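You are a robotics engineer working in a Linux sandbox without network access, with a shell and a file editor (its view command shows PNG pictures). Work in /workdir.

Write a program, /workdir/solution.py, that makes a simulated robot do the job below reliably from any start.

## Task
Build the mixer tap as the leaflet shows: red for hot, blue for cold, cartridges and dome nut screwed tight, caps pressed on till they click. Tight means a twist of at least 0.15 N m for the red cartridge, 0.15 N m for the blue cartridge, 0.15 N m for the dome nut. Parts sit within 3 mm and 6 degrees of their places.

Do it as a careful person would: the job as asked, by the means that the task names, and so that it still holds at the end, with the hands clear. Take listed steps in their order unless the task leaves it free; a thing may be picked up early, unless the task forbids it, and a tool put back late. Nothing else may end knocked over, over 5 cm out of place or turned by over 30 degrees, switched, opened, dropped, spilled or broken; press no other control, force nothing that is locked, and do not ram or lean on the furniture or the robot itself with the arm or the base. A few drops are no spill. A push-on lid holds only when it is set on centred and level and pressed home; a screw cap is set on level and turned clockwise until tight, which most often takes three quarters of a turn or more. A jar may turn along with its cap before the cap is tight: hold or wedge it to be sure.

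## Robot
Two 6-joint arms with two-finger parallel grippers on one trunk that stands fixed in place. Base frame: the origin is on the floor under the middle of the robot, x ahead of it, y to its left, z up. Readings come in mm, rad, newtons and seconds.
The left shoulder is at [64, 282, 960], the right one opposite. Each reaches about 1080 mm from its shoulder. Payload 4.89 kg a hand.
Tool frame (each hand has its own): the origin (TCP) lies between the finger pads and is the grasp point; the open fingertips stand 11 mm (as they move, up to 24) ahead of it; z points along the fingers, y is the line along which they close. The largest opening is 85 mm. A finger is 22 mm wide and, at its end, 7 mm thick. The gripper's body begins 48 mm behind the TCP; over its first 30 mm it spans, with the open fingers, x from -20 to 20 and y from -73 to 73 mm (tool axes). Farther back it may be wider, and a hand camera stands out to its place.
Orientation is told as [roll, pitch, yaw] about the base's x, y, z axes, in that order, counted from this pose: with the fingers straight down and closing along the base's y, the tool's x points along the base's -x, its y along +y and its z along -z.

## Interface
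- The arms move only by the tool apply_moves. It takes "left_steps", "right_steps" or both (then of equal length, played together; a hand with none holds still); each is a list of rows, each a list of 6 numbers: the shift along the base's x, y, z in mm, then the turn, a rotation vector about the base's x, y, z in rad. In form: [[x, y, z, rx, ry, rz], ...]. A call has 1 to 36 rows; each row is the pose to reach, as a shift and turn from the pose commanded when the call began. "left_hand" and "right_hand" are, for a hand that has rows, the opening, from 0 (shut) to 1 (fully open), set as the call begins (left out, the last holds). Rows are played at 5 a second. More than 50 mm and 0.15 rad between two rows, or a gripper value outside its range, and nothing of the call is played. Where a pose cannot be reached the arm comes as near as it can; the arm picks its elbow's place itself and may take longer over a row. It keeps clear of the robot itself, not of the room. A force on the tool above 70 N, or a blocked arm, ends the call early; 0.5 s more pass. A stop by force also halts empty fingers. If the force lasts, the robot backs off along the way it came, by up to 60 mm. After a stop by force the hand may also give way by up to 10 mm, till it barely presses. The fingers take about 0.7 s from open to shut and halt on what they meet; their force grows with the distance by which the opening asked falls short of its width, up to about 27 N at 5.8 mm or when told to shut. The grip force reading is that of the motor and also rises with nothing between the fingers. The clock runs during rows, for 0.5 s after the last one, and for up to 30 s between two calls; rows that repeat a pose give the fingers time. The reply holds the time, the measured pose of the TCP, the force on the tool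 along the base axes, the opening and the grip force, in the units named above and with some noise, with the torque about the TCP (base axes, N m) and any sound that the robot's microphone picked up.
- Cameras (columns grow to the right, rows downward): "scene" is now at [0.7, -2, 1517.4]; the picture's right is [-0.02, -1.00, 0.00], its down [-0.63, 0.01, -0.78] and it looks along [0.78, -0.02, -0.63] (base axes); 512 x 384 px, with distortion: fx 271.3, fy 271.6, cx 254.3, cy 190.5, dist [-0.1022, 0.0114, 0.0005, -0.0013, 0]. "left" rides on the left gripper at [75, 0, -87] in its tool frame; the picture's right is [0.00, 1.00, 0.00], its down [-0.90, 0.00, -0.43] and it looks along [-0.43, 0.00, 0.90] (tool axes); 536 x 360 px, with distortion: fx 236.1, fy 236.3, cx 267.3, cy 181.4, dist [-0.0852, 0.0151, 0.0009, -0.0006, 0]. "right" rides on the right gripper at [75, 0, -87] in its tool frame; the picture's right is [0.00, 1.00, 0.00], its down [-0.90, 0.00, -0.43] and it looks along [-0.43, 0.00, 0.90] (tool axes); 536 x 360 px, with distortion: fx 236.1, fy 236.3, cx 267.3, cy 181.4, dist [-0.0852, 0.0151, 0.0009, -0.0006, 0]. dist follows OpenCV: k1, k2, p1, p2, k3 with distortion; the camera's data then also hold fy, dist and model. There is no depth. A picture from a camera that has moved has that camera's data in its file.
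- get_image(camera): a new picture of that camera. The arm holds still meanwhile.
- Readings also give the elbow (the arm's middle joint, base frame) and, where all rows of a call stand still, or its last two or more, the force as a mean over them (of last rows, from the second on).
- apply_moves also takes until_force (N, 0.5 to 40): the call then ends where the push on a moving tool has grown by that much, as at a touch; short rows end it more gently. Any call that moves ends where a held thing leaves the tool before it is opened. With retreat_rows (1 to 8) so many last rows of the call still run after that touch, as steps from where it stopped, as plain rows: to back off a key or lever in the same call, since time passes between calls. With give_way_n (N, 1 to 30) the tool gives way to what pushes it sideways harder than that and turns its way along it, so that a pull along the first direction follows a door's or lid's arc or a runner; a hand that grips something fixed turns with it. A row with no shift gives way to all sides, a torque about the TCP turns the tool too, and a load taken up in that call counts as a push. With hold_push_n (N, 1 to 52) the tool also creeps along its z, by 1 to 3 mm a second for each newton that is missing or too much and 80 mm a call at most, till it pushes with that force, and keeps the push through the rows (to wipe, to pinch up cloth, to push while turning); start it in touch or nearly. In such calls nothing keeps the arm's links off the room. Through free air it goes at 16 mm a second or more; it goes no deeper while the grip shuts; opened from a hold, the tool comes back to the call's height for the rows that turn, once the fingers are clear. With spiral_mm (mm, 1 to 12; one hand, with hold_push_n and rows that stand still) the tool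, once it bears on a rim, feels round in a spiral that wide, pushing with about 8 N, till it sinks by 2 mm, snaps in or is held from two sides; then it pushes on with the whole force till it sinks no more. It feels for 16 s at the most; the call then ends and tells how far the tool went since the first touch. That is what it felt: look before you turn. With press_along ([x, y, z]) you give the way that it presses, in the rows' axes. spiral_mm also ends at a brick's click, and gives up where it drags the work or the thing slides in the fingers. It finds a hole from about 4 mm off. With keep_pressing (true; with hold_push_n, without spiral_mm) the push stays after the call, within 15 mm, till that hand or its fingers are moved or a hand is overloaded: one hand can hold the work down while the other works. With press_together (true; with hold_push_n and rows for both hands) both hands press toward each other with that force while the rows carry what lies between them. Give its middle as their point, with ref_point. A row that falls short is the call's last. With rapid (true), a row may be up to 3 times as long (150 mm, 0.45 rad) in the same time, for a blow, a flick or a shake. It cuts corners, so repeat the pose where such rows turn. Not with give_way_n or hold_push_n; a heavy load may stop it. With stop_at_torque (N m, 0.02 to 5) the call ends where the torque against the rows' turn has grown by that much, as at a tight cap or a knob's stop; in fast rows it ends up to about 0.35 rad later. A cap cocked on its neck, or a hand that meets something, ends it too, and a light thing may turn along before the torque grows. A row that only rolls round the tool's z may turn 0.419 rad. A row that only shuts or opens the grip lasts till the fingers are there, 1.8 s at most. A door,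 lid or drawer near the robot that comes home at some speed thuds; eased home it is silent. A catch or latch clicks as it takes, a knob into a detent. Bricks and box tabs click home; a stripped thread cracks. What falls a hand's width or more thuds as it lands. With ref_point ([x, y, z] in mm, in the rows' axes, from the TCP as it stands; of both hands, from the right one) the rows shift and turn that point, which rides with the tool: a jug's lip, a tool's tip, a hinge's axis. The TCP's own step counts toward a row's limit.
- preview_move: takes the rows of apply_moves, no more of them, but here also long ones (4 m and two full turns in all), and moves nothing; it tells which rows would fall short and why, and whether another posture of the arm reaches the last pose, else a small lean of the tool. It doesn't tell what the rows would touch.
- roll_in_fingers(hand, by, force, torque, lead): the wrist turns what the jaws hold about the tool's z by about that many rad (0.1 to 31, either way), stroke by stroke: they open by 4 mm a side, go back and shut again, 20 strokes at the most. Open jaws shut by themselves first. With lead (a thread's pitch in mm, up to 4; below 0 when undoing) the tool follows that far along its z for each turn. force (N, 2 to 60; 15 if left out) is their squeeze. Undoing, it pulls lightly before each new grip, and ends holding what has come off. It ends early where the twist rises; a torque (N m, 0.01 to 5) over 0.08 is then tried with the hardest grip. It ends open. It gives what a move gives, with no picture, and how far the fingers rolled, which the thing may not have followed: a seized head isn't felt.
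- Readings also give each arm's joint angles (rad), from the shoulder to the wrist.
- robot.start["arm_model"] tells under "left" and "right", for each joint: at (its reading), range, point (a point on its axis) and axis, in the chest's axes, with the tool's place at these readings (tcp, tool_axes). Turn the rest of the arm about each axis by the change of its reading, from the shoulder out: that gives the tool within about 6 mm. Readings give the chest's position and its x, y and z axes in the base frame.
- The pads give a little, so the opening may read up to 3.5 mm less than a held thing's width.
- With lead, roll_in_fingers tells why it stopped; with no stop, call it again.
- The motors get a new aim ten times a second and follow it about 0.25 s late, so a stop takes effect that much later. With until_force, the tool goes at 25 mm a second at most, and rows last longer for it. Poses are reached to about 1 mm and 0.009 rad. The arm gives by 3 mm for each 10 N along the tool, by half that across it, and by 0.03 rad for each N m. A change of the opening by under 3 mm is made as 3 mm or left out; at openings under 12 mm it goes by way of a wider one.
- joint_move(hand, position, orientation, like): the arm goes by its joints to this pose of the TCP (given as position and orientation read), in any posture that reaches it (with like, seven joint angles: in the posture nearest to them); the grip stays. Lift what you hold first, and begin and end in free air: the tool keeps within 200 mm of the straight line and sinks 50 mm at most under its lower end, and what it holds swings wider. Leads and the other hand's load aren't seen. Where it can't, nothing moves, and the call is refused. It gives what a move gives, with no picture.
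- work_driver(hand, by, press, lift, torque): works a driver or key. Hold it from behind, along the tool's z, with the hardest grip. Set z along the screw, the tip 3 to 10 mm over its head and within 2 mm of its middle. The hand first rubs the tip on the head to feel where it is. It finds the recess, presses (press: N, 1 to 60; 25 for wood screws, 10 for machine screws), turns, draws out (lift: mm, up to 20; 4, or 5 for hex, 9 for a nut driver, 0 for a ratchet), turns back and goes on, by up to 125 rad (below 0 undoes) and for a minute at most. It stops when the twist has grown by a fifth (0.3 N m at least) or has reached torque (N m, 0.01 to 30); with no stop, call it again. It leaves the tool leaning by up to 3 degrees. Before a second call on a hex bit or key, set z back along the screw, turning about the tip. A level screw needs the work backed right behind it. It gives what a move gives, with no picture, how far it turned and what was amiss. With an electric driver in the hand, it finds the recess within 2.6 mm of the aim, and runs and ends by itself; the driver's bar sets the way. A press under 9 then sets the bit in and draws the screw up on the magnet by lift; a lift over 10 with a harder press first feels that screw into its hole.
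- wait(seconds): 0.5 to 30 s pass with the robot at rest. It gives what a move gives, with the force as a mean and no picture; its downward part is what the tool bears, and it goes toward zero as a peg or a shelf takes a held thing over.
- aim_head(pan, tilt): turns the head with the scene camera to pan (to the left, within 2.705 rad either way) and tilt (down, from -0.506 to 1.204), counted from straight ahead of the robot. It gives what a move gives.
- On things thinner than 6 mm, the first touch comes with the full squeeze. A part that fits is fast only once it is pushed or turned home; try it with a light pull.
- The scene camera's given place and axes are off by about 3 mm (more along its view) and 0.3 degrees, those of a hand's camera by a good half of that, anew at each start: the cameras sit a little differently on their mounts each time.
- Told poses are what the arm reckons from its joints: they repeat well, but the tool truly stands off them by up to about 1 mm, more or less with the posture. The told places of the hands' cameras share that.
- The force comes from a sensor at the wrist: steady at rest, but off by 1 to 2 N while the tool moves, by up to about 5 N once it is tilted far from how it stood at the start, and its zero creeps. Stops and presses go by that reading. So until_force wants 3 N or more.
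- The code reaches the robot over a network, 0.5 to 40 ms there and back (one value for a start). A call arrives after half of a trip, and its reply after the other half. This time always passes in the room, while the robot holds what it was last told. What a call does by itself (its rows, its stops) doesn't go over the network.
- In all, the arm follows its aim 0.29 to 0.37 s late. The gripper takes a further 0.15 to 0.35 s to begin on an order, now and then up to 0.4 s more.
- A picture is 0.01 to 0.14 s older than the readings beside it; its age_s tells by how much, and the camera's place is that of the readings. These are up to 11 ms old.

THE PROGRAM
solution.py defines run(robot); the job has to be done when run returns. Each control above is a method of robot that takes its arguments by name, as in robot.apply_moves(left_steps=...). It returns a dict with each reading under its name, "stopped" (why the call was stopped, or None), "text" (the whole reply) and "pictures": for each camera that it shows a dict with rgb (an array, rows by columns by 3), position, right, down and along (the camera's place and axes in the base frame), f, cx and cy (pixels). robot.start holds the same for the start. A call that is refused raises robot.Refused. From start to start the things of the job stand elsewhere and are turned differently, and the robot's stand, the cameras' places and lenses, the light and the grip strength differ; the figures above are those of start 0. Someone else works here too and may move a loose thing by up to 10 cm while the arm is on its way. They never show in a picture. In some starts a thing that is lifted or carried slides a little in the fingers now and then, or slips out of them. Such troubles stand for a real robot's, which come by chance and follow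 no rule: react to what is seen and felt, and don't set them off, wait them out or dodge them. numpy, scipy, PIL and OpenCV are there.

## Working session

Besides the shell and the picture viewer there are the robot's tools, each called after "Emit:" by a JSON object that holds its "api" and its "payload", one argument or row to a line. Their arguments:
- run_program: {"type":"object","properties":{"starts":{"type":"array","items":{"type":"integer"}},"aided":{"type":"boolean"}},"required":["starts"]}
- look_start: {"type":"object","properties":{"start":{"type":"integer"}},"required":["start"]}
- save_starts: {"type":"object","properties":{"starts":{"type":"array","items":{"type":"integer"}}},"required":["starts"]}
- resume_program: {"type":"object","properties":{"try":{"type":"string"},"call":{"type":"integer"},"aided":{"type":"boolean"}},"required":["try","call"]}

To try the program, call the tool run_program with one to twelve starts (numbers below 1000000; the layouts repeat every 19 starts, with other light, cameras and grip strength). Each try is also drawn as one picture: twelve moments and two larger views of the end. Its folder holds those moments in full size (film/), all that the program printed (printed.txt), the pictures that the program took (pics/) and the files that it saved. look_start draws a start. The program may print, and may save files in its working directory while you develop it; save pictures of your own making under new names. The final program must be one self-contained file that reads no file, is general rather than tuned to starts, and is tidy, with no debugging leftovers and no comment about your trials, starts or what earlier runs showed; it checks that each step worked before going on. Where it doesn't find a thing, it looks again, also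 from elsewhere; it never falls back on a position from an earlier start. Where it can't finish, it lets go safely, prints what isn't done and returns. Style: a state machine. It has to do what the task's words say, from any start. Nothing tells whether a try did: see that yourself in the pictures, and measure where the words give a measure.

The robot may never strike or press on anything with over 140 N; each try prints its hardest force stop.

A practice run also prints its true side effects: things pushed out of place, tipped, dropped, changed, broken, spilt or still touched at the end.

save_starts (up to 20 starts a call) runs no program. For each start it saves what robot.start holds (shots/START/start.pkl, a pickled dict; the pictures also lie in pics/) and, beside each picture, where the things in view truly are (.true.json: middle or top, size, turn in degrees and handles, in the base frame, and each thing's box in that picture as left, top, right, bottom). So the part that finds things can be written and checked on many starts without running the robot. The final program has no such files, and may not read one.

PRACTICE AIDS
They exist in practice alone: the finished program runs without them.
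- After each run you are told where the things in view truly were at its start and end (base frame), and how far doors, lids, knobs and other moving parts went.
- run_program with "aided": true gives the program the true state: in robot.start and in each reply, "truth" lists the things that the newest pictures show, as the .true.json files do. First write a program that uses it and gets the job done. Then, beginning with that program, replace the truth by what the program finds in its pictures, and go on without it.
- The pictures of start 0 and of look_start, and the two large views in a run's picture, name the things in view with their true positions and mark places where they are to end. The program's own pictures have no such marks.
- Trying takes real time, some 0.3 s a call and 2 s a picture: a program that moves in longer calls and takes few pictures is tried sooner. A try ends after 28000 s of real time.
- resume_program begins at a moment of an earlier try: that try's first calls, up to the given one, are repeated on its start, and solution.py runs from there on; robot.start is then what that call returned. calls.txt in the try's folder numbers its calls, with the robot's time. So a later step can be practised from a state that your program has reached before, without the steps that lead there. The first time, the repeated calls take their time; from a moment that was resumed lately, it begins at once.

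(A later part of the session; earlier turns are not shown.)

Emit:
{"api": "run_program", "payload": {
  "starts": [30,31,32,33,34,35,36,37],
  "aided": true
}}

```text
start 30: the program ran to its end; ended at 538 s after 264 calls; force stops 0; side effects: mixer nut on the floor; mixer cover hot was dropped, not set down; mixer nut was dropped, not set down; mixer valve cold was dropped, not set down; picture: runs/021_start30/film.png
truly, at the start (base frame, mm): mixer body middle [666.0, -15.0, 912.0], turned -84.0 degrees; rubber seal middle [612.0, -228.0, 868.0], turned 180.0 degrees; chrome cover middle [645.0, 320.0, 878.0], turned -180.0 degrees; tap handle middle [735.0, 320.0, 875.0], turned -180.0 degrees; glide ring middle [672.0, -233.0, 874.0], turned 180.0 degrees; rubber seal middle [612.0, -283.0, 868.0], turned 180.0 degrees; chrome cover middle [645.0, 160.0, 878.0], turned -180.0 degrees; tap handle middle [735.0, 160.0, 875.0], turned -180.0 degrees; glide ring middle [672.0, -303.0, 874.0], turned 180.0 degrees; swivel spout middle [732.0, -333.0, 899.0], turned 180.0 degrees; red cartridge middle [735.0, 240.0, 897.0], turned 180.0 degrees; red handle cap middle [611.0, -398.0, 870.0], turned 180.0 degrees; blue cartridge middle [645.0, 240.0, 897.0], turned 180.0 degrees; blue handle cap middle [611.0, -343.0, 870.0], turned 180.0 degrees; dome nut middle [671.0, -373.0, 875.0], turned 180.0 degrees; kitchen scale tare button middle [614.0, 425.0, 879.0], slid to -0.0 (shut 0.0, open 2.0)
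truly, at the end (base frame, mm): mixer body middle [666.0, -15.0, 912.0], turned -84.0 degrees; rubber seal middle [645.0, -115.0, 876.0], turned -153.0 degrees; chrome cover middle [662.0, 205.0, 878.0], turned 172.0 degrees; tap handle middle [723.0, 155.0, 897.0], turned 164.0 degrees; glide ring middle [693.0, -160.0, 862.0], turned 93.0 degrees; rubber seal middle [617.0, -217.0, 868.0], turned -174.0 degrees; chrome cover middle [645.0, 160.0, 878.0], turned -180.0 degrees; tap handle middle [735.0, 160.0, 875.0], turned -180.0 degrees; glide ring middle [669.0, -53.0, 874.0], turned 110.0 degrees; swivel spout middle [732.0, -333.0, 899.0], turned 180.0 degrees; red cartridge middle [698.0, 74.0, 943.0], turned -171.0 degrees; red handle cap middle [611.0, -398.0, 870.0], turned 180.0 degrees; blue cartridge middle [592.0, 44.0, 881.0], turned -61.0 degrees; blue handle cap middle [629.0, -201.0, 874.0], turned -105.0 degrees; dome nut middle [239.0, 72.0, 16.0], turned 175.0 degrees; kitchen scale tare button middle [614.0, 425.0, 879.0], slid to -0.0 (shut 0.0, open 2.0)
truly, parts that move: kitchen scale tare button slides from 0 (shut) to 2 (open) mm: -0 at the start, -0 to -0 on the way, -0 at the end
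Step 2, rubber seal: it is not there on a closer look
Step 5, chrome cover: no hand can take it
Step 7, tap handle: no hand can take it
Step 9, red handle cap: no hand can take it

start 31: the program ran to its end; ended at 704 s after 335 calls; force stops 0; side effects: mixer valve hot was dropped, not set down; mixer cover hot was dropped, not set down; mixer valve cold was dropped, not set down; picture: runs/021_start31/film.png
truly, at the start (base frame, mm): mixer body middle [720.0, -67.0, 912.0], turned -93.0 degrees; rubber seal middle [675.0, -245.0, 868.0], turned 180.0 degrees; chrome cover middle [695.0, 270.0, 878.0], turned 180.0 degrees; tap handle middle [785.0, 270.0, 875.0], turned 180.0 degrees; glide ring middle [735.0, -250.0, 874.0], turned 180.0 degrees; rubber seal middle [675.0, -300.0, 868.0], turned 180.0 degrees; chrome cover middle [695.0, 110.0, 878.0], turned 180.0 degrees; tap handle middle [785.0, 110.0, 875.0], turned 180.0 degrees; glide ring middle [735.0, -320.0, 874.0], turned 180.0 degrees; swivel spout middle [795.0, -349.0, 899.0], turned 180.0 degrees; red cartridge middle [785.0, 190.0, 897.0], turned 180.0 degrees; red handle cap middle [675.0, -415.0, 870.0], turned 180.0 degrees; blue cartridge middle [695.0, 190.0, 897.0], turned 180.0 degrees; blue handle cap middle [675.0, -360.0, 870.0], turned 180.0 degrees; dome nut middle [735.0, -390.0, 875.0], turned 180.0 degrees; kitchen scale tare button middle [664.0, 375.0, 879.0], slid to -0.0 (shut 0.0, open 2.0)
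truly, at the end (base frame, mm): mixer body middle [720.0, -67.0, 912.0], turned -93.0 degrees; rubber seal middle [711.0, -80.0, 876.0], turned -36.0 degrees; chrome cover middle [723.0, 67.0, 886.0], turned 160.0 degrees; tap handle middle [707.0, 131.0, 875.0], turned -81.0 degrees; glide ring middle [741.0, -113.0, 909.0], turned -137.0 degrees; rubber seal middle [699.0, -256.0, 868.0], turned 123.0 degrees; chrome cover middle [756.0, 12.0, 924.0], turned 180.0 degrees; tap handle middle [821.0, -116.0, 871.0], turned 39.0 degrees; glide ring middle [750.0, -104.0, 898.0], turned 158.0 degrees; swivel spout middle [795.0, -349.0, 899.0], turned 180.0 degrees; red cartridge middle [763.0, 188.0, 875.0], turned -167.0 degrees; red handle cap middle [722.0, -190.0, 866.0], turned -145.0 degrees; blue cartridge middle [675.0, -27.0, 882.0], turned 9.0 degrees; blue handle cap middle [726.0, -224.0, 870.0], turned -140.0 degrees; dome nut middle [735.0, -390.0, 875.0], turned 180.0 degrees; kitchen scale middle [750.0, 430.0, 869.0], turned -90.0 degrees
truly, parts that move: kitchen scale tare button slides from 0 (shut) to 2 (open) mm: -0 at the start, -0 to -0 on the way, -0 at the end; kettle switch turns from 0 (shut) to 14 (open) degrees: 0 at the start, 0 to 0 on the way, 0 at the end
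Step 14, dome nut: it is not there on a closer look

start 32: the program ran to its end; ended at 599 s after 295 calls; force stops 0; side effects: mixer cover cold was dropped, not set down; mixer valve hot was dropped, not set down; mixer nut was dropped, not set down; mixer valve cold was dropped, not set down; mixer cover hot was dropped, not set down; picture: runs/021_start32/film.png
truly, at the start (base frame, mm): mixer body middle [812.0, -28.0, 912.0], turned -93.0 degrees; rubber seal middle [725.0, -195.0, 868.0], turned 180.0 degrees; chrome cover middle [732.0, 306.0, 878.0], turned 180.0 degrees; tap handle middle [822.0, 306.0, 875.0], turned 180.0 degrees; glide ring middle [785.0, -200.0, 874.0], turned 180.0 degrees; rubber seal middle [725.0, -250.0, 868.0], turned 180.0 degrees; chrome cover middle [732.0, 146.0, 878.0], turned 180.0 degrees; tap handle middle [822.0, 146.0, 875.0], turned 180.0 degrees; glide ring middle [785.0, -270.0, 874.0], turned 180.0 degrees; swivel spout middle [845.0, -299.0, 899.0], turned 180.0 degrees; red cartridge middle [822.0, 226.0, 897.0], turned 180.0 degrees; red handle cap middle [725.0, -365.0, 870.0], turned 180.0 degrees; blue cartridge middle [732.0, 226.0, 897.0], turned 180.0 degrees; blue handle cap middle [725.0, -310.0, 870.0], turned 180.0 degrees; dome nut middle [785.0, -340.0, 875.0], turned 180.0 degrees; green tray middle [777.0, 226.0, 866.0], turned -90.0 degrees
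truly, at the end (base frame, mm): mixer body middle [812.0, -28.0, 912.0], turned -93.0 degrees; rubber seal middle [763.0, -107.0, 876.0], turned -179.0 degrees; chrome cover middle [777.0, 142.0, 878.0], turned 160.0 degrees; tap handle middle [890.0, 135.0, 878.0], turned 49.0 degrees; glide ring middle [787.0, -200.0, 874.0], turned -179.0 degrees; rubber seal middle [749.0, -175.0, 868.0], turned 146.0 degrees; chrome cover middle [788.0, 195.0, 885.0], turned 83.0 degrees; tap handle middle [823.0, 148.0, 875.0], turned -180.0 degrees; glide ring middle [800.0, -136.0, 873.0], turned -169.0 degrees; swivel spout middle [845.0, -299.0, 899.0], turned 180.0 degrees; red cartridge middle [841.0, 78.0, 896.0], turned 180.0 degrees; blue cartridge middle [765.0, -45.0, 882.0], turned 19.0 degrees; blue handle cap middle [793.0, -195.0, 883.0], turned -178.0 degrees; dome nut middle [820.0, -144.0, 883.0], turned -160.0 degrees; kitchen scale middle [800.0, 480.0, 869.0], turned -90.0 degrees
truly, parts that move: kitchen scale tare button slides from 0 (shut) to 2 (open) mm: -0 at the start, -0 to -0 on the way, -0 at the end; kettle switch turns from 0 (shut) to 14 (open) degrees: 0 at the start, 0 to 0 on the way, 0 at the end
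Step 8, tap handle: no hand can take it
Step 9, red handle cap: it is not there on a closer look

start 33: the program ran to its end; ended at 613 s after 303 calls; force stops 0; side effects: mixer cover hot on the floor; mixer valve hot was dropped, not set down; mixer valve cold was dropped, not set down; mixer cover hot was dropped, not set down; mixer cover cold was dropped, not set down; mixer nut was dropped, not set down; picture: runs/021_start33/film.png
truly, at the start (base frame, mm): mixer body middle [799.0, 34.0, 912.0], turned -92.0 degrees; rubber seal middle [725.0, -138.0, 868.0], turned 180.0 degrees; chrome cover middle [745.0, 370.0, 878.0], turned 180.0 degrees; tap handle middle [835.0, 370.0, 875.0], turned 180.0 degrees; glide ring middle [785.0, -143.0, 874.0], turned 180.0 degrees; rubber seal middle [724.0, -193.0, 868.0], turned 180.0 degrees; chrome cover middle [745.0, 210.0, 878.0], turned 180.0 degrees; tap handle middle [835.0, 210.0, 875.0], turned 180.0 degrees; glide ring middle [784.0, -213.0, 874.0], turned 180.0 degrees; swivel spout middle [844.0, -243.0, 899.0], turned 180.0 degrees; red cartridge middle [835.0, 290.0, 897.0], turned 180.0 degrees; red handle cap middle [724.0, -308.0, 870.0], turned 180.0 degrees; blue cartridge middle [745.0, 290.0, 897.0], turned 180.0 degrees; blue handle cap middle [724.0, -253.0, 870.0], turned 180.0 degrees; dome nut middle [784.0, -283.0, 875.0], turned 180.0 degrees; teal tray middle [789.0, -223.0, 881.0], turned -90.0 degrees
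truly, at the end (base frame, mm): mixer body middle [799.0, 34.0, 912.0], turned -92.0 degrees; rubber seal middle [743.0, -161.0, 868.0], turned 178.0 degrees; chrome cover middle [256.0, -80.0, 21.0], turned -61.0 degrees; tap handle middle [813.0, 150.0, 889.0], turned 165.0 degrees; glide ring middle [826.0, 1.0, 902.0], turned -168.0 degrees; rubber seal middle [813.0, -88.0, 864.0], turned -128.0 degrees; chrome cover middle [777.0, 173.0, 885.0], turned -180.0 degrees; tap handle middle [835.0, 210.0, 875.0], turned 180.0 degrees; glide ring middle [780.0, -24.0, 882.0], turned -20.0 degrees; swivel spout middle [844.0, -243.0, 899.0], turned 180.0 degrees; red cartridge middle [840.0, 168.0, 884.0], turned -166.0 degrees; red handle cap middle [782.0, -32.0, 878.0], turned -165.0 degrees; blue cartridge middle [778.0, 226.0, 874.0], turned 177.0 degrees; blue handle cap middle [768.0, -79.0, 869.0], turned -37.0 degrees; dome nut middle [810.0, -145.0, 880.0], turned -169.0 degrees; kitchen scale middle [800.0, 530.0, 869.0], turned -90.0 degrees
truly, parts that move: kitchen scale tare button slides from 0 (shut) to 2 (open) mm: -0 at the start, -0 to -0 on the way, -0 at the end
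Step 1, rubber seal: it is not there on a closer look
Step 8, tap handle: the fingers met something on the way down

start 34: the program ran to its end; ended at 703 s after 347 calls; force stops 0; side effects: mixer nut was dropped, not set down; mixer valve cold was dropped, not set down; mixer cover hot was dropped, not set down; picture: runs/021_start34/film.png
truly, at the start (base frame, mm): mixer body middle [734.0, -41.0, 912.0], turned 175.0 degrees; rubber seal middle [672.0, -220.0, 868.0], turned 179.0 degrees; chrome cover middle [682.0, 312.0, 878.0], turned -180.0 degrees; tap handle middle [772.0, 312.0, 875.0], turned -180.0 degrees; glide ring middle [732.0, -226.0, 874.0], turned 179.0 degrees; rubber seal middle [671.0, -275.0, 868.0], turned 179.0 degrees; chrome cover middle [682.0, 152.0, 878.0], turned -180.0 degrees; tap handle middle [772.0, 152.0, 875.0], turned -180.0 degrees; glide ring middle [731.0, -296.0, 874.0], turned 179.0 degrees; swivel spout middle [791.0, -326.0, 899.0], turned 179.0 degrees; red cartridge middle [772.0, 232.0, 897.0], turned -180.0 degrees; red handle cap middle [670.0, -390.0, 870.0], turned 179.0 degrees; blue cartridge middle [682.0, 232.0, 897.0], turned -180.0 degrees; blue handle cap middle [671.0, -335.0, 870.0], turned 179.0 degrees; dome nut middle [730.0, -366.0, 875.0], turned 179.0 degrees; teal tray middle [736.0, -306.0, 881.0], turned -91.0 degrees
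truly, at the end (base frame, mm): mixer body middle [734.0, -41.0, 912.0], turned 175.0 degrees; rubber seal middle [768.0, -124.0, 869.0], turned 175.0 degrees; chrome cover middle [658.0, -13.0, 886.0], turned 156.0 degrees; tap handle middle [715.0, 246.0, 875.0], turned -84.0 degrees; glide ring middle [732.0, -191.0, 878.0], turned -125.0 degrees; rubber seal middle [649.0, -121.0, 864.0], turned -146.0 degrees; chrome cover middle [703.0, 91.0, 881.0], turned 176.0 degrees; tap handle middle [759.0, 97.0, 879.0], turned 127.0 degrees; glide ring middle [732.0, -195.0, 871.0], turned -169.0 degrees; swivel spout middle [791.0, -326.0, 899.0], turned 179.0 degrees; red cartridge middle [804.0, 209.0, 874.0], turned 145.0 degrees; red handle cap middle [763.0, -155.0, 870.0], turned -136.0 degrees; blue cartridge middle [675.0, 41.0, 876.0], turned -177.0 degrees; blue handle cap middle [667.0, -243.0, 870.0], turned -176.0 degrees; dome nut middle [730.0, -296.0, 887.0], turned -159.0 degrees; kitchen scale middle [750.0, 480.0, 869.0], turned -90.0 degrees
truly, parts that move: kitchen scale tare button slides from 0 (shut) to 2 (open) mm: -0 at the start, -0 to -0 on the way, -0 at the end

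start 35: the program ran to its end; ended at 675 s after 328 calls; force stops 0; side effects: none; picture: runs/021_start35/film.png
truly, at the start (base frame, mm): mixer body middle [784.0, -61.0, 912.0], turned -93.0 degrees; rubber seal middle [725.0, -275.0, 868.0], turned 179.0 degrees; chrome cover middle [744.0, 277.0, 878.0], turned 177.0 degrees; tap handle middle [834.0, 272.0, 875.0], turned 177.0 degrees; glide ring middle [785.0, -281.0, 874.0], turned 179.0 degrees; rubber seal middle [723.0, -330.0, 868.0], turned 179.0 degrees; chrome cover middle [736.0, 117.0, 878.0], turned 177.0 degrees; tap handle middle [826.0, 112.0, 875.0], turned 177.0 degrees; glide ring middle [783.0, -351.0, 874.0], turned 179.0 degrees; swivel spout middle [842.0, -382.0, 899.0], turned 179.0 degrees; red cartridge middle [830.0, 192.0, 897.0], turned 177.0 degrees; red handle cap middle [721.0, -445.0, 870.0], turned 179.0 degrees; blue cartridge middle [740.0, 197.0, 897.0], turned 177.0 degrees; blue handle cap middle [722.0, -390.0, 870.0], turned 179.0 degrees; dome nut middle [781.0, -421.0, 875.0], turned 179.0 degrees; kitchen scale tare button middle [714.0, 375.0, 879.0], slid to -0.0 (shut 0.0, open 2.0)
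truly, at the end (base frame, mm): mixer body middle [784.0, -61.0, 912.0], turned -93.0 degrees; rubber seal middle [811.0, -23.0, 897.0], turned -159.0 degrees; chrome cover middle [764.0, 164.0, 878.0], turned 161.0 degrees; tap handle middle [833.0, 62.0, 882.0], turned 155.0 degrees; glide ring middle [743.0, -203.0, 862.0], turned -73.0 degrees; rubber seal middle [786.0, -154.0, 881.0], turned 167.0 degrees; chrome cover middle [785.0, 79.0, 884.0], turned -156.0 degrees; tap handle middle [826.0, 113.0, 875.0], turned 177.0 degrees; glide ring middle [798.0, -258.0, 871.0], turned -178.0 degrees; swivel spout middle [842.0, -382.0, 899.0], turned 179.0 degrees; red cartridge middle [827.0, 117.0, 919.0], turned -170.0 degrees; red handle cap middle [740.0, -229.0, 870.0], turned -1.0 degrees; blue cartridge middle [779.0, 22.0, 905.0], turned 160.0 degrees; blue handle cap middle [749.0, -317.0, 870.0], turned -152.0 degrees; dome nut middle [792.0, -217.0, 871.0], turned 106.0 degrees; kitchen scale middle [800.0, 430.0, 869.0], turned -90.0 degrees
truly, parts that move: kitchen scale tare button slides from 0 (shut) to 2 (open) mm: -0 at the start, -0 to -0 on the way, -0 at the end; top drawer slides from 0 (shut) to 515 (open) mm: -0 at the start, -0 to -0 on the way, -0 at the end

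start 36: the program ran to its end; ended at 722 s after 348 calls; force stops 0; side effects: mixer nut was dropped, not set down; mixer valve cold was dropped, not set down; mixer cover hot was dropped, not set down; picture: runs/021_start36/film.png
truly, at the start (base frame, mm): mixer body middle [751.0, -122.0, 912.0], turned -96.0 degrees; rubber seal middle [675.0, -295.0, 868.0], turned 180.0 degrees; chrome cover middle [688.0, 227.0, 878.0], turned -179.0 degrees; tap handle middle [778.0, 228.0, 875.0], turned -179.0 degrees; glide ring middle [735.0, -300.0, 874.0], turned 180.0 degrees; rubber seal middle [675.0, -350.0, 868.0], turned 180.0 degrees; chrome cover middle [690.0, 67.0, 878.0], turned -179.0 degrees; tap handle middle [780.0, 68.0, 875.0], turned -179.0 degrees; glide ring middle [735.0, -370.0, 874.0], turned 180.0 degrees; swivel spout middle [795.0, -399.0, 899.0], turned 180.0 degrees; red cartridge middle [779.0, 148.0, 897.0], turned -179.0 degrees; red handle cap middle [675.0, -465.0, 870.0], turned 180.0 degrees; blue cartridge middle [689.0, 147.0, 897.0], turned -179.0 degrees; blue handle cap middle [675.0, -410.0, 870.0], turned 180.0 degrees; dome nut middle [735.0, -440.0, 875.0], turned 180.0 degrees; kitchen scale tare button middle [664.0, 325.0, 879.0], slid to -0.0 (shut 0.0, open 2.0)
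truly, at the end (base frame, mm): mixer body middle [751.0, -122.0, 912.0], turned -96.0 degrees; rubber seal middle [793.0, -52.0, 903.0], turned 156.0 degrees; chrome cover middle [719.0, 59.0, 878.0], turned 163.0 degrees; tap handle middle [790.0, 165.0, 880.0], turned 132.0 degrees; glide ring middle [736.0, -301.0, 874.0], turned -179.0 degrees; chrome cover middle [718.0, 4.0, 885.0], turned -112.0 degrees; tap handle middle [661.0, -91.0, 877.0], turned -90.0 degrees; swivel spout middle [795.0, -400.0, 899.0], turned 180.0 degrees; red cartridge middle [817.0, -18.0, 876.0], turned -146.0 degrees; red handle cap middle [714.0, -234.0, 866.0], turned -176.0 degrees; blue cartridge middle [709.0, -99.0, 882.0], turned -63.0 degrees; blue handle cap middle [719.0, -321.0, 870.0], turned -174.0 degrees; dome nut middle [758.0, -265.0, 881.0], turned -161.0 degrees; kitchen scale tare button middle [664.0, 325.0, 879.0], slid to -0.0 (shut 0.0, open 2.0); potato middle [710.0, 590.0, 886.0], turned 180.0 degrees; teal tray middle [740.0, -380.0, 881.0], turned -90.0 degrees
truly, parts that move: kitchen scale tare button slides from 0 (shut) to 2 (open) mm: -0 at the start, -0 to -0 on the way, -0 at the end
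Step 13, glide ring: it is not where it was

start 37: the program ran to its end; ended at 683 s after 327 calls; force stops 0; side effects: none; picture: runs/021_start37/film.png
truly, at the start (base frame, mm): mixer body middle [812.0, -16.0, 912.0], turned -93.0 degrees; rubber seal middle [719.0, -192.0, 868.0], turned 179.0 degrees; chrome cover middle [745.0, 320.0, 878.0], turned -180.0 degrees; tap handle middle [835.0, 320.0, 875.0], turned -180.0 degrees; glide ring middle [779.0, -198.0, 874.0], turned 179.0 degrees; rubber seal middle [718.0, -247.0, 868.0], turned 179.0 degrees; chrome cover middle [745.0, 160.0, 878.0], turned -180.0 degrees; tap handle middle [835.0, 160.0, 875.0], turned -180.0 degrees; glide ring middle [777.0, -268.0, 874.0], turned 179.0 degrees; swivel spout middle [837.0, -298.0, 899.0], turned 179.0 degrees; red cartridge middle [835.0, 240.0, 897.0], turned 180.0 degrees; red handle cap middle [716.0, -362.0, 870.0], turned 179.0 degrees; blue cartridge middle [745.0, 240.0, 897.0], turned 180.0 degrees; blue handle cap middle [717.0, -307.0, 870.0], turned 179.0 degrees; dome nut middle [776.0, -338.0, 875.0], turned 179.0 degrees; kitchen scale tare button middle [714.0, 425.0, 879.0], slid to -0.0 (shut 0.0, open 2.0)
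truly, at the end (base frame, mm): mixer body middle [812.0, -16.0, 912.0], turned -93.0 degrees; rubber seal middle [794.0, -5.0, 876.0], turned -150.0 degrees; chrome cover middle [745.0, 320.0, 878.0], turned -180.0 degrees; tap handle middle [830.0, 324.0, 875.0], turned -180.0 degrees; glide ring middle [754.0, -88.0, 874.0], turned -76.0 degrees; rubber seal middle [781.0, -166.0, 868.0], turned -179.0 degrees; chrome cover middle [803.0, 14.0, 890.0], turned 174.0 degrees; tap handle middle [806.0, 52.0, 895.0], turned 177.0 degrees; glide ring middle [797.0, -136.0, 871.0], turned 74.0 degrees; swivel spout middle [837.0, -298.0, 899.0], turned 179.0 degrees; red cartridge middle [848.0, 112.0, 892.0], turned -153.0 degrees; red handle cap middle [783.0, -129.0, 866.0], turned 154.0 degrees; blue cartridge middle [768.0, 89.0, 881.0], turned -49.0 degrees; dome nut middle [809.0, -195.0, 879.0], turned -174.0 degrees; kitchen scale middle [800.0, 480.0, 869.0], turned -90.0 degrees; teal tray middle [782.0, -278.0, 881.0], turned -91.0 degrees
truly, parts that move: kitchen scale tare button slides from 0 (shut) to 2 (open) mm: -0 at the start, -0 to -0 on the way, -0 at the end
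Step 5, chrome cover: no hand can take it
```

```bash
cd /workdir; ls; wc -l src/*; cat build.sh; cat src/a_model.py src/b_arm.py
```

```text
__pycache__
ba.py
ba2.py
build.sh
chk.py
core.py
cstat.py
dr.py
ds.py
exp_head.py
geo.py
h.py
hook_drop.py
hook_spout.py
ld.py
lg.py
lib0.py
mos.py
pics
pj.py
plan19.py
reach.py
rect.py
rims.py
runs
shots
slides.py
solution.py
src
src_v1
src_v2
start0
sub.py
sum.py
t_bore.py
t_coarse.py
t_fine.py
t_hand.py
t_mask.py
t_parts.py
tr8.py
  255 src/a_model.py
  179 src/b_arm.py
  181 src/c_see.py
  130 src/d_plan.py
  229 src/e_parts.py
  565 src/f_job.py
   68 src/z_dev.py
 1607 total
#!/bin/bash
# build.sh final | dev [FIRST] [hookfile]
cd /workdir/src
if [ "$1" = final ]; then cat [a-y]_*.py > ../solution.py
else (cat [a-y]_*.py; echo "CALL0 = 0; FIRST = ${2:-0}"; cat z_dev.py; [ -n "$3" ] && cat ../$3) > ../solution.py; fi
python -m py_compile ../solution.py
"""Assembles a mixer tap with two arms.

Lengths are in mm and angles in rad. x and y are those of the base frame; heights count from the worktop.
"""
import math
from collections import namedtuple
from contextlib import suppress
from dataclasses import dataclass, replace
from enum import Enum, auto

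import cv2
import numpy as np
from scipy import ndimage
from scipy.optimize import least_squares
from scipy.spatial.transform import Rotation

# ---------------------------------------------------------------- the tap

TRAY_FLOOR, TRAY_RIM, RIM_WIDTH = 4.0, 12.0, 4.0
TRAY_LENGTH, TRAY_DEPTH = 250.0, 205.0
LEAFLET_FOOT, LEAFLET_LEAN = 130.0, 0.55     # the leaflet stands this far behind the trays' middle and leans back
PLATE_TOP = 12.0
PLATE_LENGTH, PLATE_DEPTH, PLATE_MIDDLE = 210.0, 150.0, 34.5
DOT_HEIGHT = 12.4
DOT_SIZE = 22.0
DOT_TO_AXIS = 53.1
HOT, POST, COLD = -75.0, 0.0, 75.0
THREAD_LEAD = 1.5 / (2 * math.pi)
TUBE_RADIUS, TUBE_SLOPE = 8.5, 0.52


@dataclass(frozen=True, eq=False)
class Kind:
    """A sort of part. Its heights count from its foot."""
    name: str
    width: float            # between the fingers
    grip: float             # height of the fingertips
    columns: tuple          # the room it takes, as (offset along its heading, radius, top)
    gauge: tuple            # when it is home, fingers that open this wide meet something at this height
    rest: float = TRAY_FLOOR
    stand: tuple = ()       # the columns of what it rests on in its tray
    slack: float = 16.0     # by how much the fingers open wider to come round it
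    faces: int = 0          # ways round in which it can be gripped; 0 for any
    squeeze: float = 0.0    # the opening asked for to hold it
    short: float = 0.0      # how far above its seat the hand stops, to let go, screw or press
    thin: bool = False
    threaded: bool = False

    @property
    def height(self):
        return max(top for offset, _, top in self.columns if offset == 0)

    @property
    def opening(self):
        return self.width + self.slack


SEAL = Kind("rubber seal", 19, 2.5, ((0, 10, 8),), (0, 16), squeeze=16, short=13.5, thin=True)
RED_CARTRIDGE = Kind("red cartridge", 26, 10.0, ((0, 15, 19), (0, 11, 29), (0, 4, 65)), (14, 29),
                     stand=((0, 15, 6),), faces=6, short=5, threaded=True)
BLUE_CARTRIDGE = replace(RED_CARTRIDGE, name="blue cartridge")
COVER = Kind("chrome cover", 44, 8.0, ((0, 22, 28),), (15, 28))
HANDLE = Kind("tap handle", 46, 5.0, ((0, 23, 22),), (15, 22), faces=8)
RED_CAP = Kind("red handle cap", 19, 3.5, ((0, 10, 13),), (0, 13), short=1.5, thin=True)
BLUE_CAP = replace(RED_CAP, name="blue handle cap")
RING = Kind("glide ring", 35, -1.0, ((0, 18, 5),), (26, 5), rest=12, stand=((0, 14, 3),), short=1, thin=True)
SPOUT = Kind("swivel spout", 35, 27.0, ((0, 18, 36), *((d, 10, min(70, 15 + d / 2)) for d in range(25, 150, 12))),
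             (26, 36), stand=((0, 10, 32), (85, 12, 38)), slack=10, faces=2)
NUT = Kind("dome nut", 33, 4.0, ((0, 17, 22),), (0, 22), short=10, threaded=True)
CAPS = (RED_CAP, BLUE_CAP)

# One step of the leaflet: where along the body the part goes, and its foot's height at first touch and when home.
Step = namedtuple("Step", "kind place mouth seat")
LEAFLET = (
    Step(SEAL, HOT, 50, 34), Step(SEAL, COLD, 50, 34),
    Step(RED_CARTRIDGE, HOT, 50, 43.5), Step(BLUE_CARTRIDGE, COLD, 50, 43.5),
    Step(COVER, HOT, 108, 50), Step(COVER, COLD, 108, 50),
    Step(HANDLE, HOT, 108, 78), Step(HANDLE, COLD, 108, 78),
    Step(RED_CAP, HOT, 108, 101), Step(BLUE_CAP, COLD, 108, 101),
    Step(RING, POST, 105, 46), Step(SPOUT, POST, 105, 51), Step(RING, POST, 105, 87),
    Step(NUT, POST, 105, 92),
)
BODY_COLUMNS = ((HOT, 25, 50), (COLD, 25, 50), (-40, 18, 30), (40, 18, 30),
                (POST, 18, 46), (POST, 10, 92), (POST, 4, 105))

# ---------------------------------------------------------------- geometry

UP = np.array([0.0, 0.0, 1.0])


def wrap(angle, period=2 * math.pi):
    return (angle + period / 2) % period - period / 2


def heading(angle):
    return np.array([math.cos(angle), math.sin(angle), 0.0])


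def at_height(point, height):
    return np.array([point[0], point[1], height], float)


def apart(a, b):
    return math.hypot(a[0] - b[0], a[1] - b[1])


@dataclass(eq=False)
class Part:
    kind: Kind
    foot: np.ndarray
    yaw: float = 0.0
    score: float = 0.0

    def columns(self, shape=None):
        return [(*(self.foot + offset * heading(self.yaw))[:2], radius, self.foot[2] + top)
                for offset, radius, top in (self.kind.columns if shape is None else shape)]


class Slab(namedtuple("Slab", "at yaw length depth")):
    """A tray or the body's plate; at is the middle of the face that things rest on."""

    def inset(self, points):
        """How far inside the outline some points lie."""
        return np.minimum(self.length / 2 - abs((points - self.at) @ heading(self.yaw)),
                          self.depth / 2 - abs((points - self.at) @ heading(self.yaw + math.pi / 2)))

    def outline(self, inset):
        along, across = (self.length / 2 - inset) * heading(self.yaw), (self.depth / 2 - inset) * heading(self.yaw + math.pi / 2)
        shares = np.linspace(-1, 1, 60)[:, None]
        return at_height(self.at, TRAY_RIM) + np.vstack([side * one + shares * other for side in (-1, 1)
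                                                         for one, other in ((along, across), (across, along))])


class Body(namedtuple("Body", "x y yaw")):
    """The middle post's place, and the way from the hot side to the cold side."""

    def point(self, along, height, front=0.0):
        return at_height(self, height) + along * heading(self.yaw) + front * heading(self.front)

    @property
    def front(self):
        return self.yaw - math.pi / 2

    @property
    def plate(self):
        return Slab(self.point(POST, PLATE_TOP, PLATE_MIDDLE), self.yaw, PLATE_LENGTH, PLATE_DEPTH)

    def dots(self):
        return np.array([self.point(side, DOT_HEIGHT, DOT_TO_AXIS) for side in (HOT, COLD)])

    def columns(self):
        return [(*self.point(along, 0)[:2], radius, top) for along, radius, top in BODY_COLUMNS]


class Room(namedtuple("Room", "columns plate trays")):
    """What is in the hand's way: upright columns (x, y, radius, top), the plate, the trays and all behind them."""

    def only(self, keep):
        return self._replace(columns=[column for column in self.columns if keep(column)])

    def gap(self, points):
        """The least gap between some points and the columns."""
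        x, y, radius, top = np.reshape(self.columns, (-1, 4)).T
        beside = np.hypot(points[:, :1] - x, points[:, 1:2] - y) - radius
        return np.maximum(beside, points[:, 2:] - top).min(initial=math.inf)

    def ground(self, points, margin=0.0):
        """The height of the ground under some points, with its raised edges widened by a margin."""
        heights = np.where(self.plate.inset(points) > -margin, PLATE_TOP, 0.0)
        for tray in self.trays:
            inset = tray.inset(points)
            heights = np.maximum(heights, np.select([inset > RIM_WIDTH + margin, inset > -margin], [TRAY_FLOOR, TRAY_RIM]))
        return heights

    def admits(self, points):
        back = max(slab.at[0] for slab in (self.plate, *self.trays)) + LEAFLET_FOOT
        return (points[:, 2] > np.maximum(self.ground(points, 2.0), (points[:, 0] - back) / LEAFLET_LEAN)).all()


class Pose(namedtuple("Pose", "at yaw tilt")):
    """A tool pose. The fingers close along a level line and lean by tilt towards the heading yaw."""

    @property
    def axes(self):
        c, s, ct, st = math.cos(self.yaw), math.sin(self.yaw), math.cos(self.tilt), math.sin(self.tilt)
        return np.array([[-c * ct, -s, c * st], [-s * ct, c, s * st], [-st, 0.0, -ct]])

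    def carries(self, points):
        """Where points, given in the tool's axes, are."""
        return self.at + points @ self.axes.T

    def raised(self, by):
        return self._replace(at=self.at + by * UP)

    def level_with(self, height):
        return self._replace(at=at_height(self.at, height))


def holding(foot, hold, yaw, tilt):
    """The pose that brings the point hold, given in the tool's axes, to foot."""
    return Pose(foot - Pose(None, yaw, tilt).axes @ hold, yaw, tilt)

# ---------------------------------------------------------------- the hand's shape


FINGER_HALF_WIDTH = 11.0
CAMERA_AT = np.array([75.0, 0.0, -87.0])
CAMERA_AXES = np.array([[0.0, 1.0, 0.0], [-0.903, 0.0, -0.43], [-0.43, 0.0, 0.903]]).T


def tip_length(opening):
    """How far the fingertips stand ahead of the TCP."""
    return math.sqrt(57.15 ** 2 - (opening / 2 - 4.9) ** 2) - 33.0


def tip_edge(opening, tilt):
    """The middle of the fingertips' lowest edge, in the tool's axes."""
    return np.array([FINGER_HALF_WIDTH * np.sign(tilt), 0.0, tip_length(opening)])


def finger_points(opening):
    inner, tip = opening / 2, tip_length(opening)
    knuckle = max(inner + 30, 62)
    outline = ((11, inner, 0), (11, inner + 7, 0), (11, inner + 7, 10), (11, inner + 7, 20), (11, inner + 8, 30),
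               (15, inner + 18, 40), (18, inner + 30, 50), (20, (inner + 30 + knuckle) / 2, 62), (20, knuckle, 75))
    return np.array([(across * x, side * y, tip - back) for x, y, back in outline
                     for side in (-1, 1) for across in (-1, -0.5, 0, 0.5, 1)])


def hand_points(opening):
    """Points on the outside of the fingers, the gripper's body, the wrist and the camera, in the tool's axes."""
    palm = [(x, y, -48) for x in (-20, 0, 20) for y in range(-40, 41, 10)]
    wrist = [radius * heading(a) - back * UP for a in np.arange(0, 2 * math.pi, 0.4)
             for radius, back in ((40, 78), (42, 110), (45, 150), (50, 190), (60, 240))]
    camera = [CAMERA_AT + (x, y, z) for x in (-20, -10, 0, 10, 20) for y in (-20, -10, 0, 10, 20) for z in (16, -20)]
    return np.vstack([finger_points(opening), palm, wrist, camera])


def hand_pieces(opening):
    """Convex pieces that cover the hand in its own camera's picture."""
    inner, tip = opening / 2 - 1, tip_length(opening) + 1
    finger = ((inner, tip), (inner + 9, tip), (inner + 15, tip - 32), (inner, tip - 32))
    link = ((inner, tip - 30), (inner + 25, tip - 32), (56, -58), (max(inner - 10, 0), -58))
    palm = ((0, -52), (40, -52), (40, -70), (0, -70))
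    return [np.array([(x, side * y, z) for y, z in outline for x in (-12, 12)])
            for outline in (finger, link, palm) for side in (-1, 1)]


def nominal_hold(kind, tilt):
    """Where a part's foot lies in the tool's axes when it is gripped as it should be."""
    lean = math.sin(tilt)
    across = (0.0 if kind is SPOUT else 14.0 if kind.thin else -6.0) * lean
    corner = kind.grip - 3.0 * abs(lean)
    under_tips = kind.grip if kind is SPOUT else corner + FINGER_HALF_WIDTH * abs(lean) - across * lean
    return np.array([across, 0.0, tip_length(kind.width)]) - under_tips * Pose(None, 0.0, tilt).axes[2]

# ---------------------------------------------------------------- moving an arm


ROLL_LIMIT = 2.95
SPARE_REACH = 5.0
USUAL_WORKTOP = 860.0
STILL = np.zeros(6)


class Trouble(Exception):
    """Something kept a state from doing its work."""


class Slipped(Trouble):
    """What the fingers held has left them."""


class Arm:
    def __init__(self, robot, side):
        self.robot, self.side = robot, side
        self.sign = 1.0 if side == "left" else -1.0
        self.reading = robot.start
        self.worktop = USUAL_WORKTOP
        self.mount, self.gains = np.zeros(6), np.ones(3)
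        self.calibrated = self.parked = self.snapped = False
        self.aim_at, self.aim_axes, self.samples = self.position, self.axes, 0

    def set_worktop(self, height):
        self.aim_at = self.aim_at + (self.worktop - height) * UP
        self.worktop = height

    @property
    def position(self):
        return np.array(self.reading[self.side + "_position"], float) - self.worktop * UP

    @property
    def axes(self):
        return Rotation.from_euler("xyz", self.reading[self.side + "_orientation"]).as_matrix() * (-1, 1, -1)

    @property
    def pose(self):
        axes = self.axes
        return Pose(self.position, math.atan2(-axes[0, 1], axes[1, 1]), math.atan2(-axes[2, 0], -axes[2, 2]))

    @property
    def opening(self):
        return self.reading[self.side + "_grip_width"]

    @property
    def force(self):
        return np.array(self.reading[self.side + "_ft_force"], float)

    def twist_about(self, point):
        """The torque on the tool about the upright line through a point."""
        return self.reading[self.side + "_wrist_torque"][2] + np.cross(self.position - point, self.force)[2] / 1000

    def posture(self, pose):
        """The reach to spare, the wrist's roll and the arm's bearing at a pose."""
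        axes = pose.axes
        x, y, z = pose.at - 242.0 * axes[:, 2] - (60.0, 420.0 * self.sign, 960.0 - self.worktop)
        bearing = math.atan2(y, x) + math.asin(134.0 * self.sign / max(math.hypot(x, y), 140.0))
        c, s = math.cos(bearing), math.sin(bearing)
        link = np.array([-axes[2, 2] * c, -axes[2, 2] * s, axes[0, 2] * c + axes[1, 2] * s])
        link /= math.sqrt(link @ link)
        spare = 816.5 - math.hypot((x - 100 * link[0]) * c + (y - 100 * link[1]) * s, z - 100 * link[2])
        return spare, math.atan2(-link @ axes[:, 1], -link @ axes[:, 0]), bearing

    def reaches(self, *poses):
        return all(spare >= SPARE_REACH and abs(roll) <= ROLL_LIMIT for spare, roll, _ in map(self.posture, poses))

    def unwound(self, pose):
        """The pose's yaw, counted so that the way between two such yaws stays within the wrist's range."""
        _, roll, bearing = self.posture(pose)
        return bearing + roll + wrap(pose.yaw - bearing - roll)

    def drawn_in(self, pose):
        """The pose, brought nearer to the shoulder as far as the reach demands."""
        for _ in range(4):
            spare, _, bearing = self.posture(pose)
            if spare < SPARE_REACH - 1:
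                pose = pose._replace(at=pose.at + (spare - SPARE_REACH + 1) * heading(bearing))
        return pose

    def play(self, rows, opening=None, **options):
        """Plays rows, and tells whether they were stopped."""
        if opening is not None:
            options[self.side + "_hand"] = min(opening / 85.0, 1.0)
        self.reading = self.robot.apply_moves(**{self.side + "_steps": [list(map(float, r)) for r in rows]}, **options)
        self.parked = False
        self.snapped = self.snapped or "snap" in self.reading["text"]
        stopped = self.reading["stopped"] or ""
        if stopped or "hold_push_n" in options:
            self.aim_at, self.aim_axes, self.samples = self.position, self.axes, 0
        else:
            self.aim_at = self.aim_at + rows[-1][:3]
            self.aim_axes = Rotation.from_rotvec(rows[-1][3:]).as_matrix() @ self.aim_axes
        if "left the tool" in stopped:
            raise Slipped("it slipped out of the fingers")
        return bool(stopped)

    def settle(self):
        """Takes a reading in free air into the belief of where the present command puts the tool."""
        self.samples = min(self.samples + 1, 5)
        self.aim_at = self.aim_at + (self.position - self.aim_at) / self.samples
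        error = Rotation.from_matrix(self.axes @ self.aim_axes.T).as_rotvec()
        self.aim_axes = Rotation.from_rotvec(error / self.samples).as_matrix() @ self.aim_axes

    def follow(self, path, stride=45.0, turn=0.14, **options):
        """Goes along a finely drawn path of poses, and tells whether it was stopped."""
        places = np.array([pose.at for pose in path])
        axes = np.array([pose.axes for pose in path])
        done = 0
        while done < len(path):
            turns = Rotation.from_matrix(axes[done:] @ self.aim_axes.T).as_rotvec()
            shifts = np.hstack([places[done:] - self.aim_at, turns])
            rows, last = [], STILL
            for row, ahead in zip(shifts, [*shifts[1:], None]):
                done += 1
                if (ahead is None or np.linalg.norm((ahead - last)[:3]) > stride
                        or np.linalg.norm((ahead - last)[3:]) > turn):
                    rows.append(row)
                    last = row
                    if len(rows) == 35 or np.linalg.norm(row[3:]) > 2.9:
                        break
            if self.play(rows + rows[-1:] * (done == len(path)), **options):
                return True
        return False

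    def go(self, *goals, **options):
        """Goes straight from goal to goal, and tells whether it was stopped."""
        path, start = [], self.pose._replace(at=self.aim_at)
        for goal in goals:
            yaws = self.unwound(start), self.unwound(goal)
            count = int(np.linalg.norm(goal.at - start.at) * 4 / options.get("stride", 12)
                        + 40 * (abs(yaws[1] - yaws[0]) + abs(goal.tilt - start.tilt))) + 1
            path += [self.drawn_in(Pose(start.at + share * (goal.at - start.at), yaws[0] + share * (yaws[1] - yaws[0]),
                                        start.tilt + share * (goal.tilt - start.tilt)))
                     for share in np.arange(1, count + 1) / count]
            start = goal
        return self.follow(path, **options)

    def travel(self, *goals, **options):
        """Goes through what should be free air."""
        for _ in range(2):
            if self.go(*goals, **options):
                break
            self.settle()
            if np.linalg.norm(self.position - self.drawn_in(goals[-1]).at) < 4:
                return
            goals, self.samples = goals[-1:], 0
            self.settle()
        raise Trouble(f"the {self.side} hand did not get where it was sent")

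    def feel(self, goal, stride, force):
        """Goes gently to a goal, and tells whether it met something on the way."""
        return self.go(goal, stride=stride, until_force=force)

    def feel_round(self):
        """Bears down and feels in a small spiral for the way in."""
        free = self.force[2]
        self.play([STILL] * 4, hold_push_n=10, spiral_mm=4, press_along=[0, 0, -1])
        if self.force[2] - free > 3:
            self.play([np.r_[0.5 * (self.force[2] - free) * UP, 0, 0, 0]])
            self.aim_at = self.position

    def set_fingers(self, opening):
        with suppress(Slipped):
            return self.play([STILL], opening)
        self.play([STILL] * 4, opening)

    def park(self):
        if not self.parked:
            rest = Pose(np.array([450.0, 420.0 * self.sign, 260.0]), 0.0, 0.0)
            self.travel(self.pose.level_with(max(self.position[2], 190.0)), rest)
            self.parked = True

    def look(self):
        return View(self.robot.get_image(camera=self.side)["pictures"][self.side], self.worktop, self.mount, self.gains)
```

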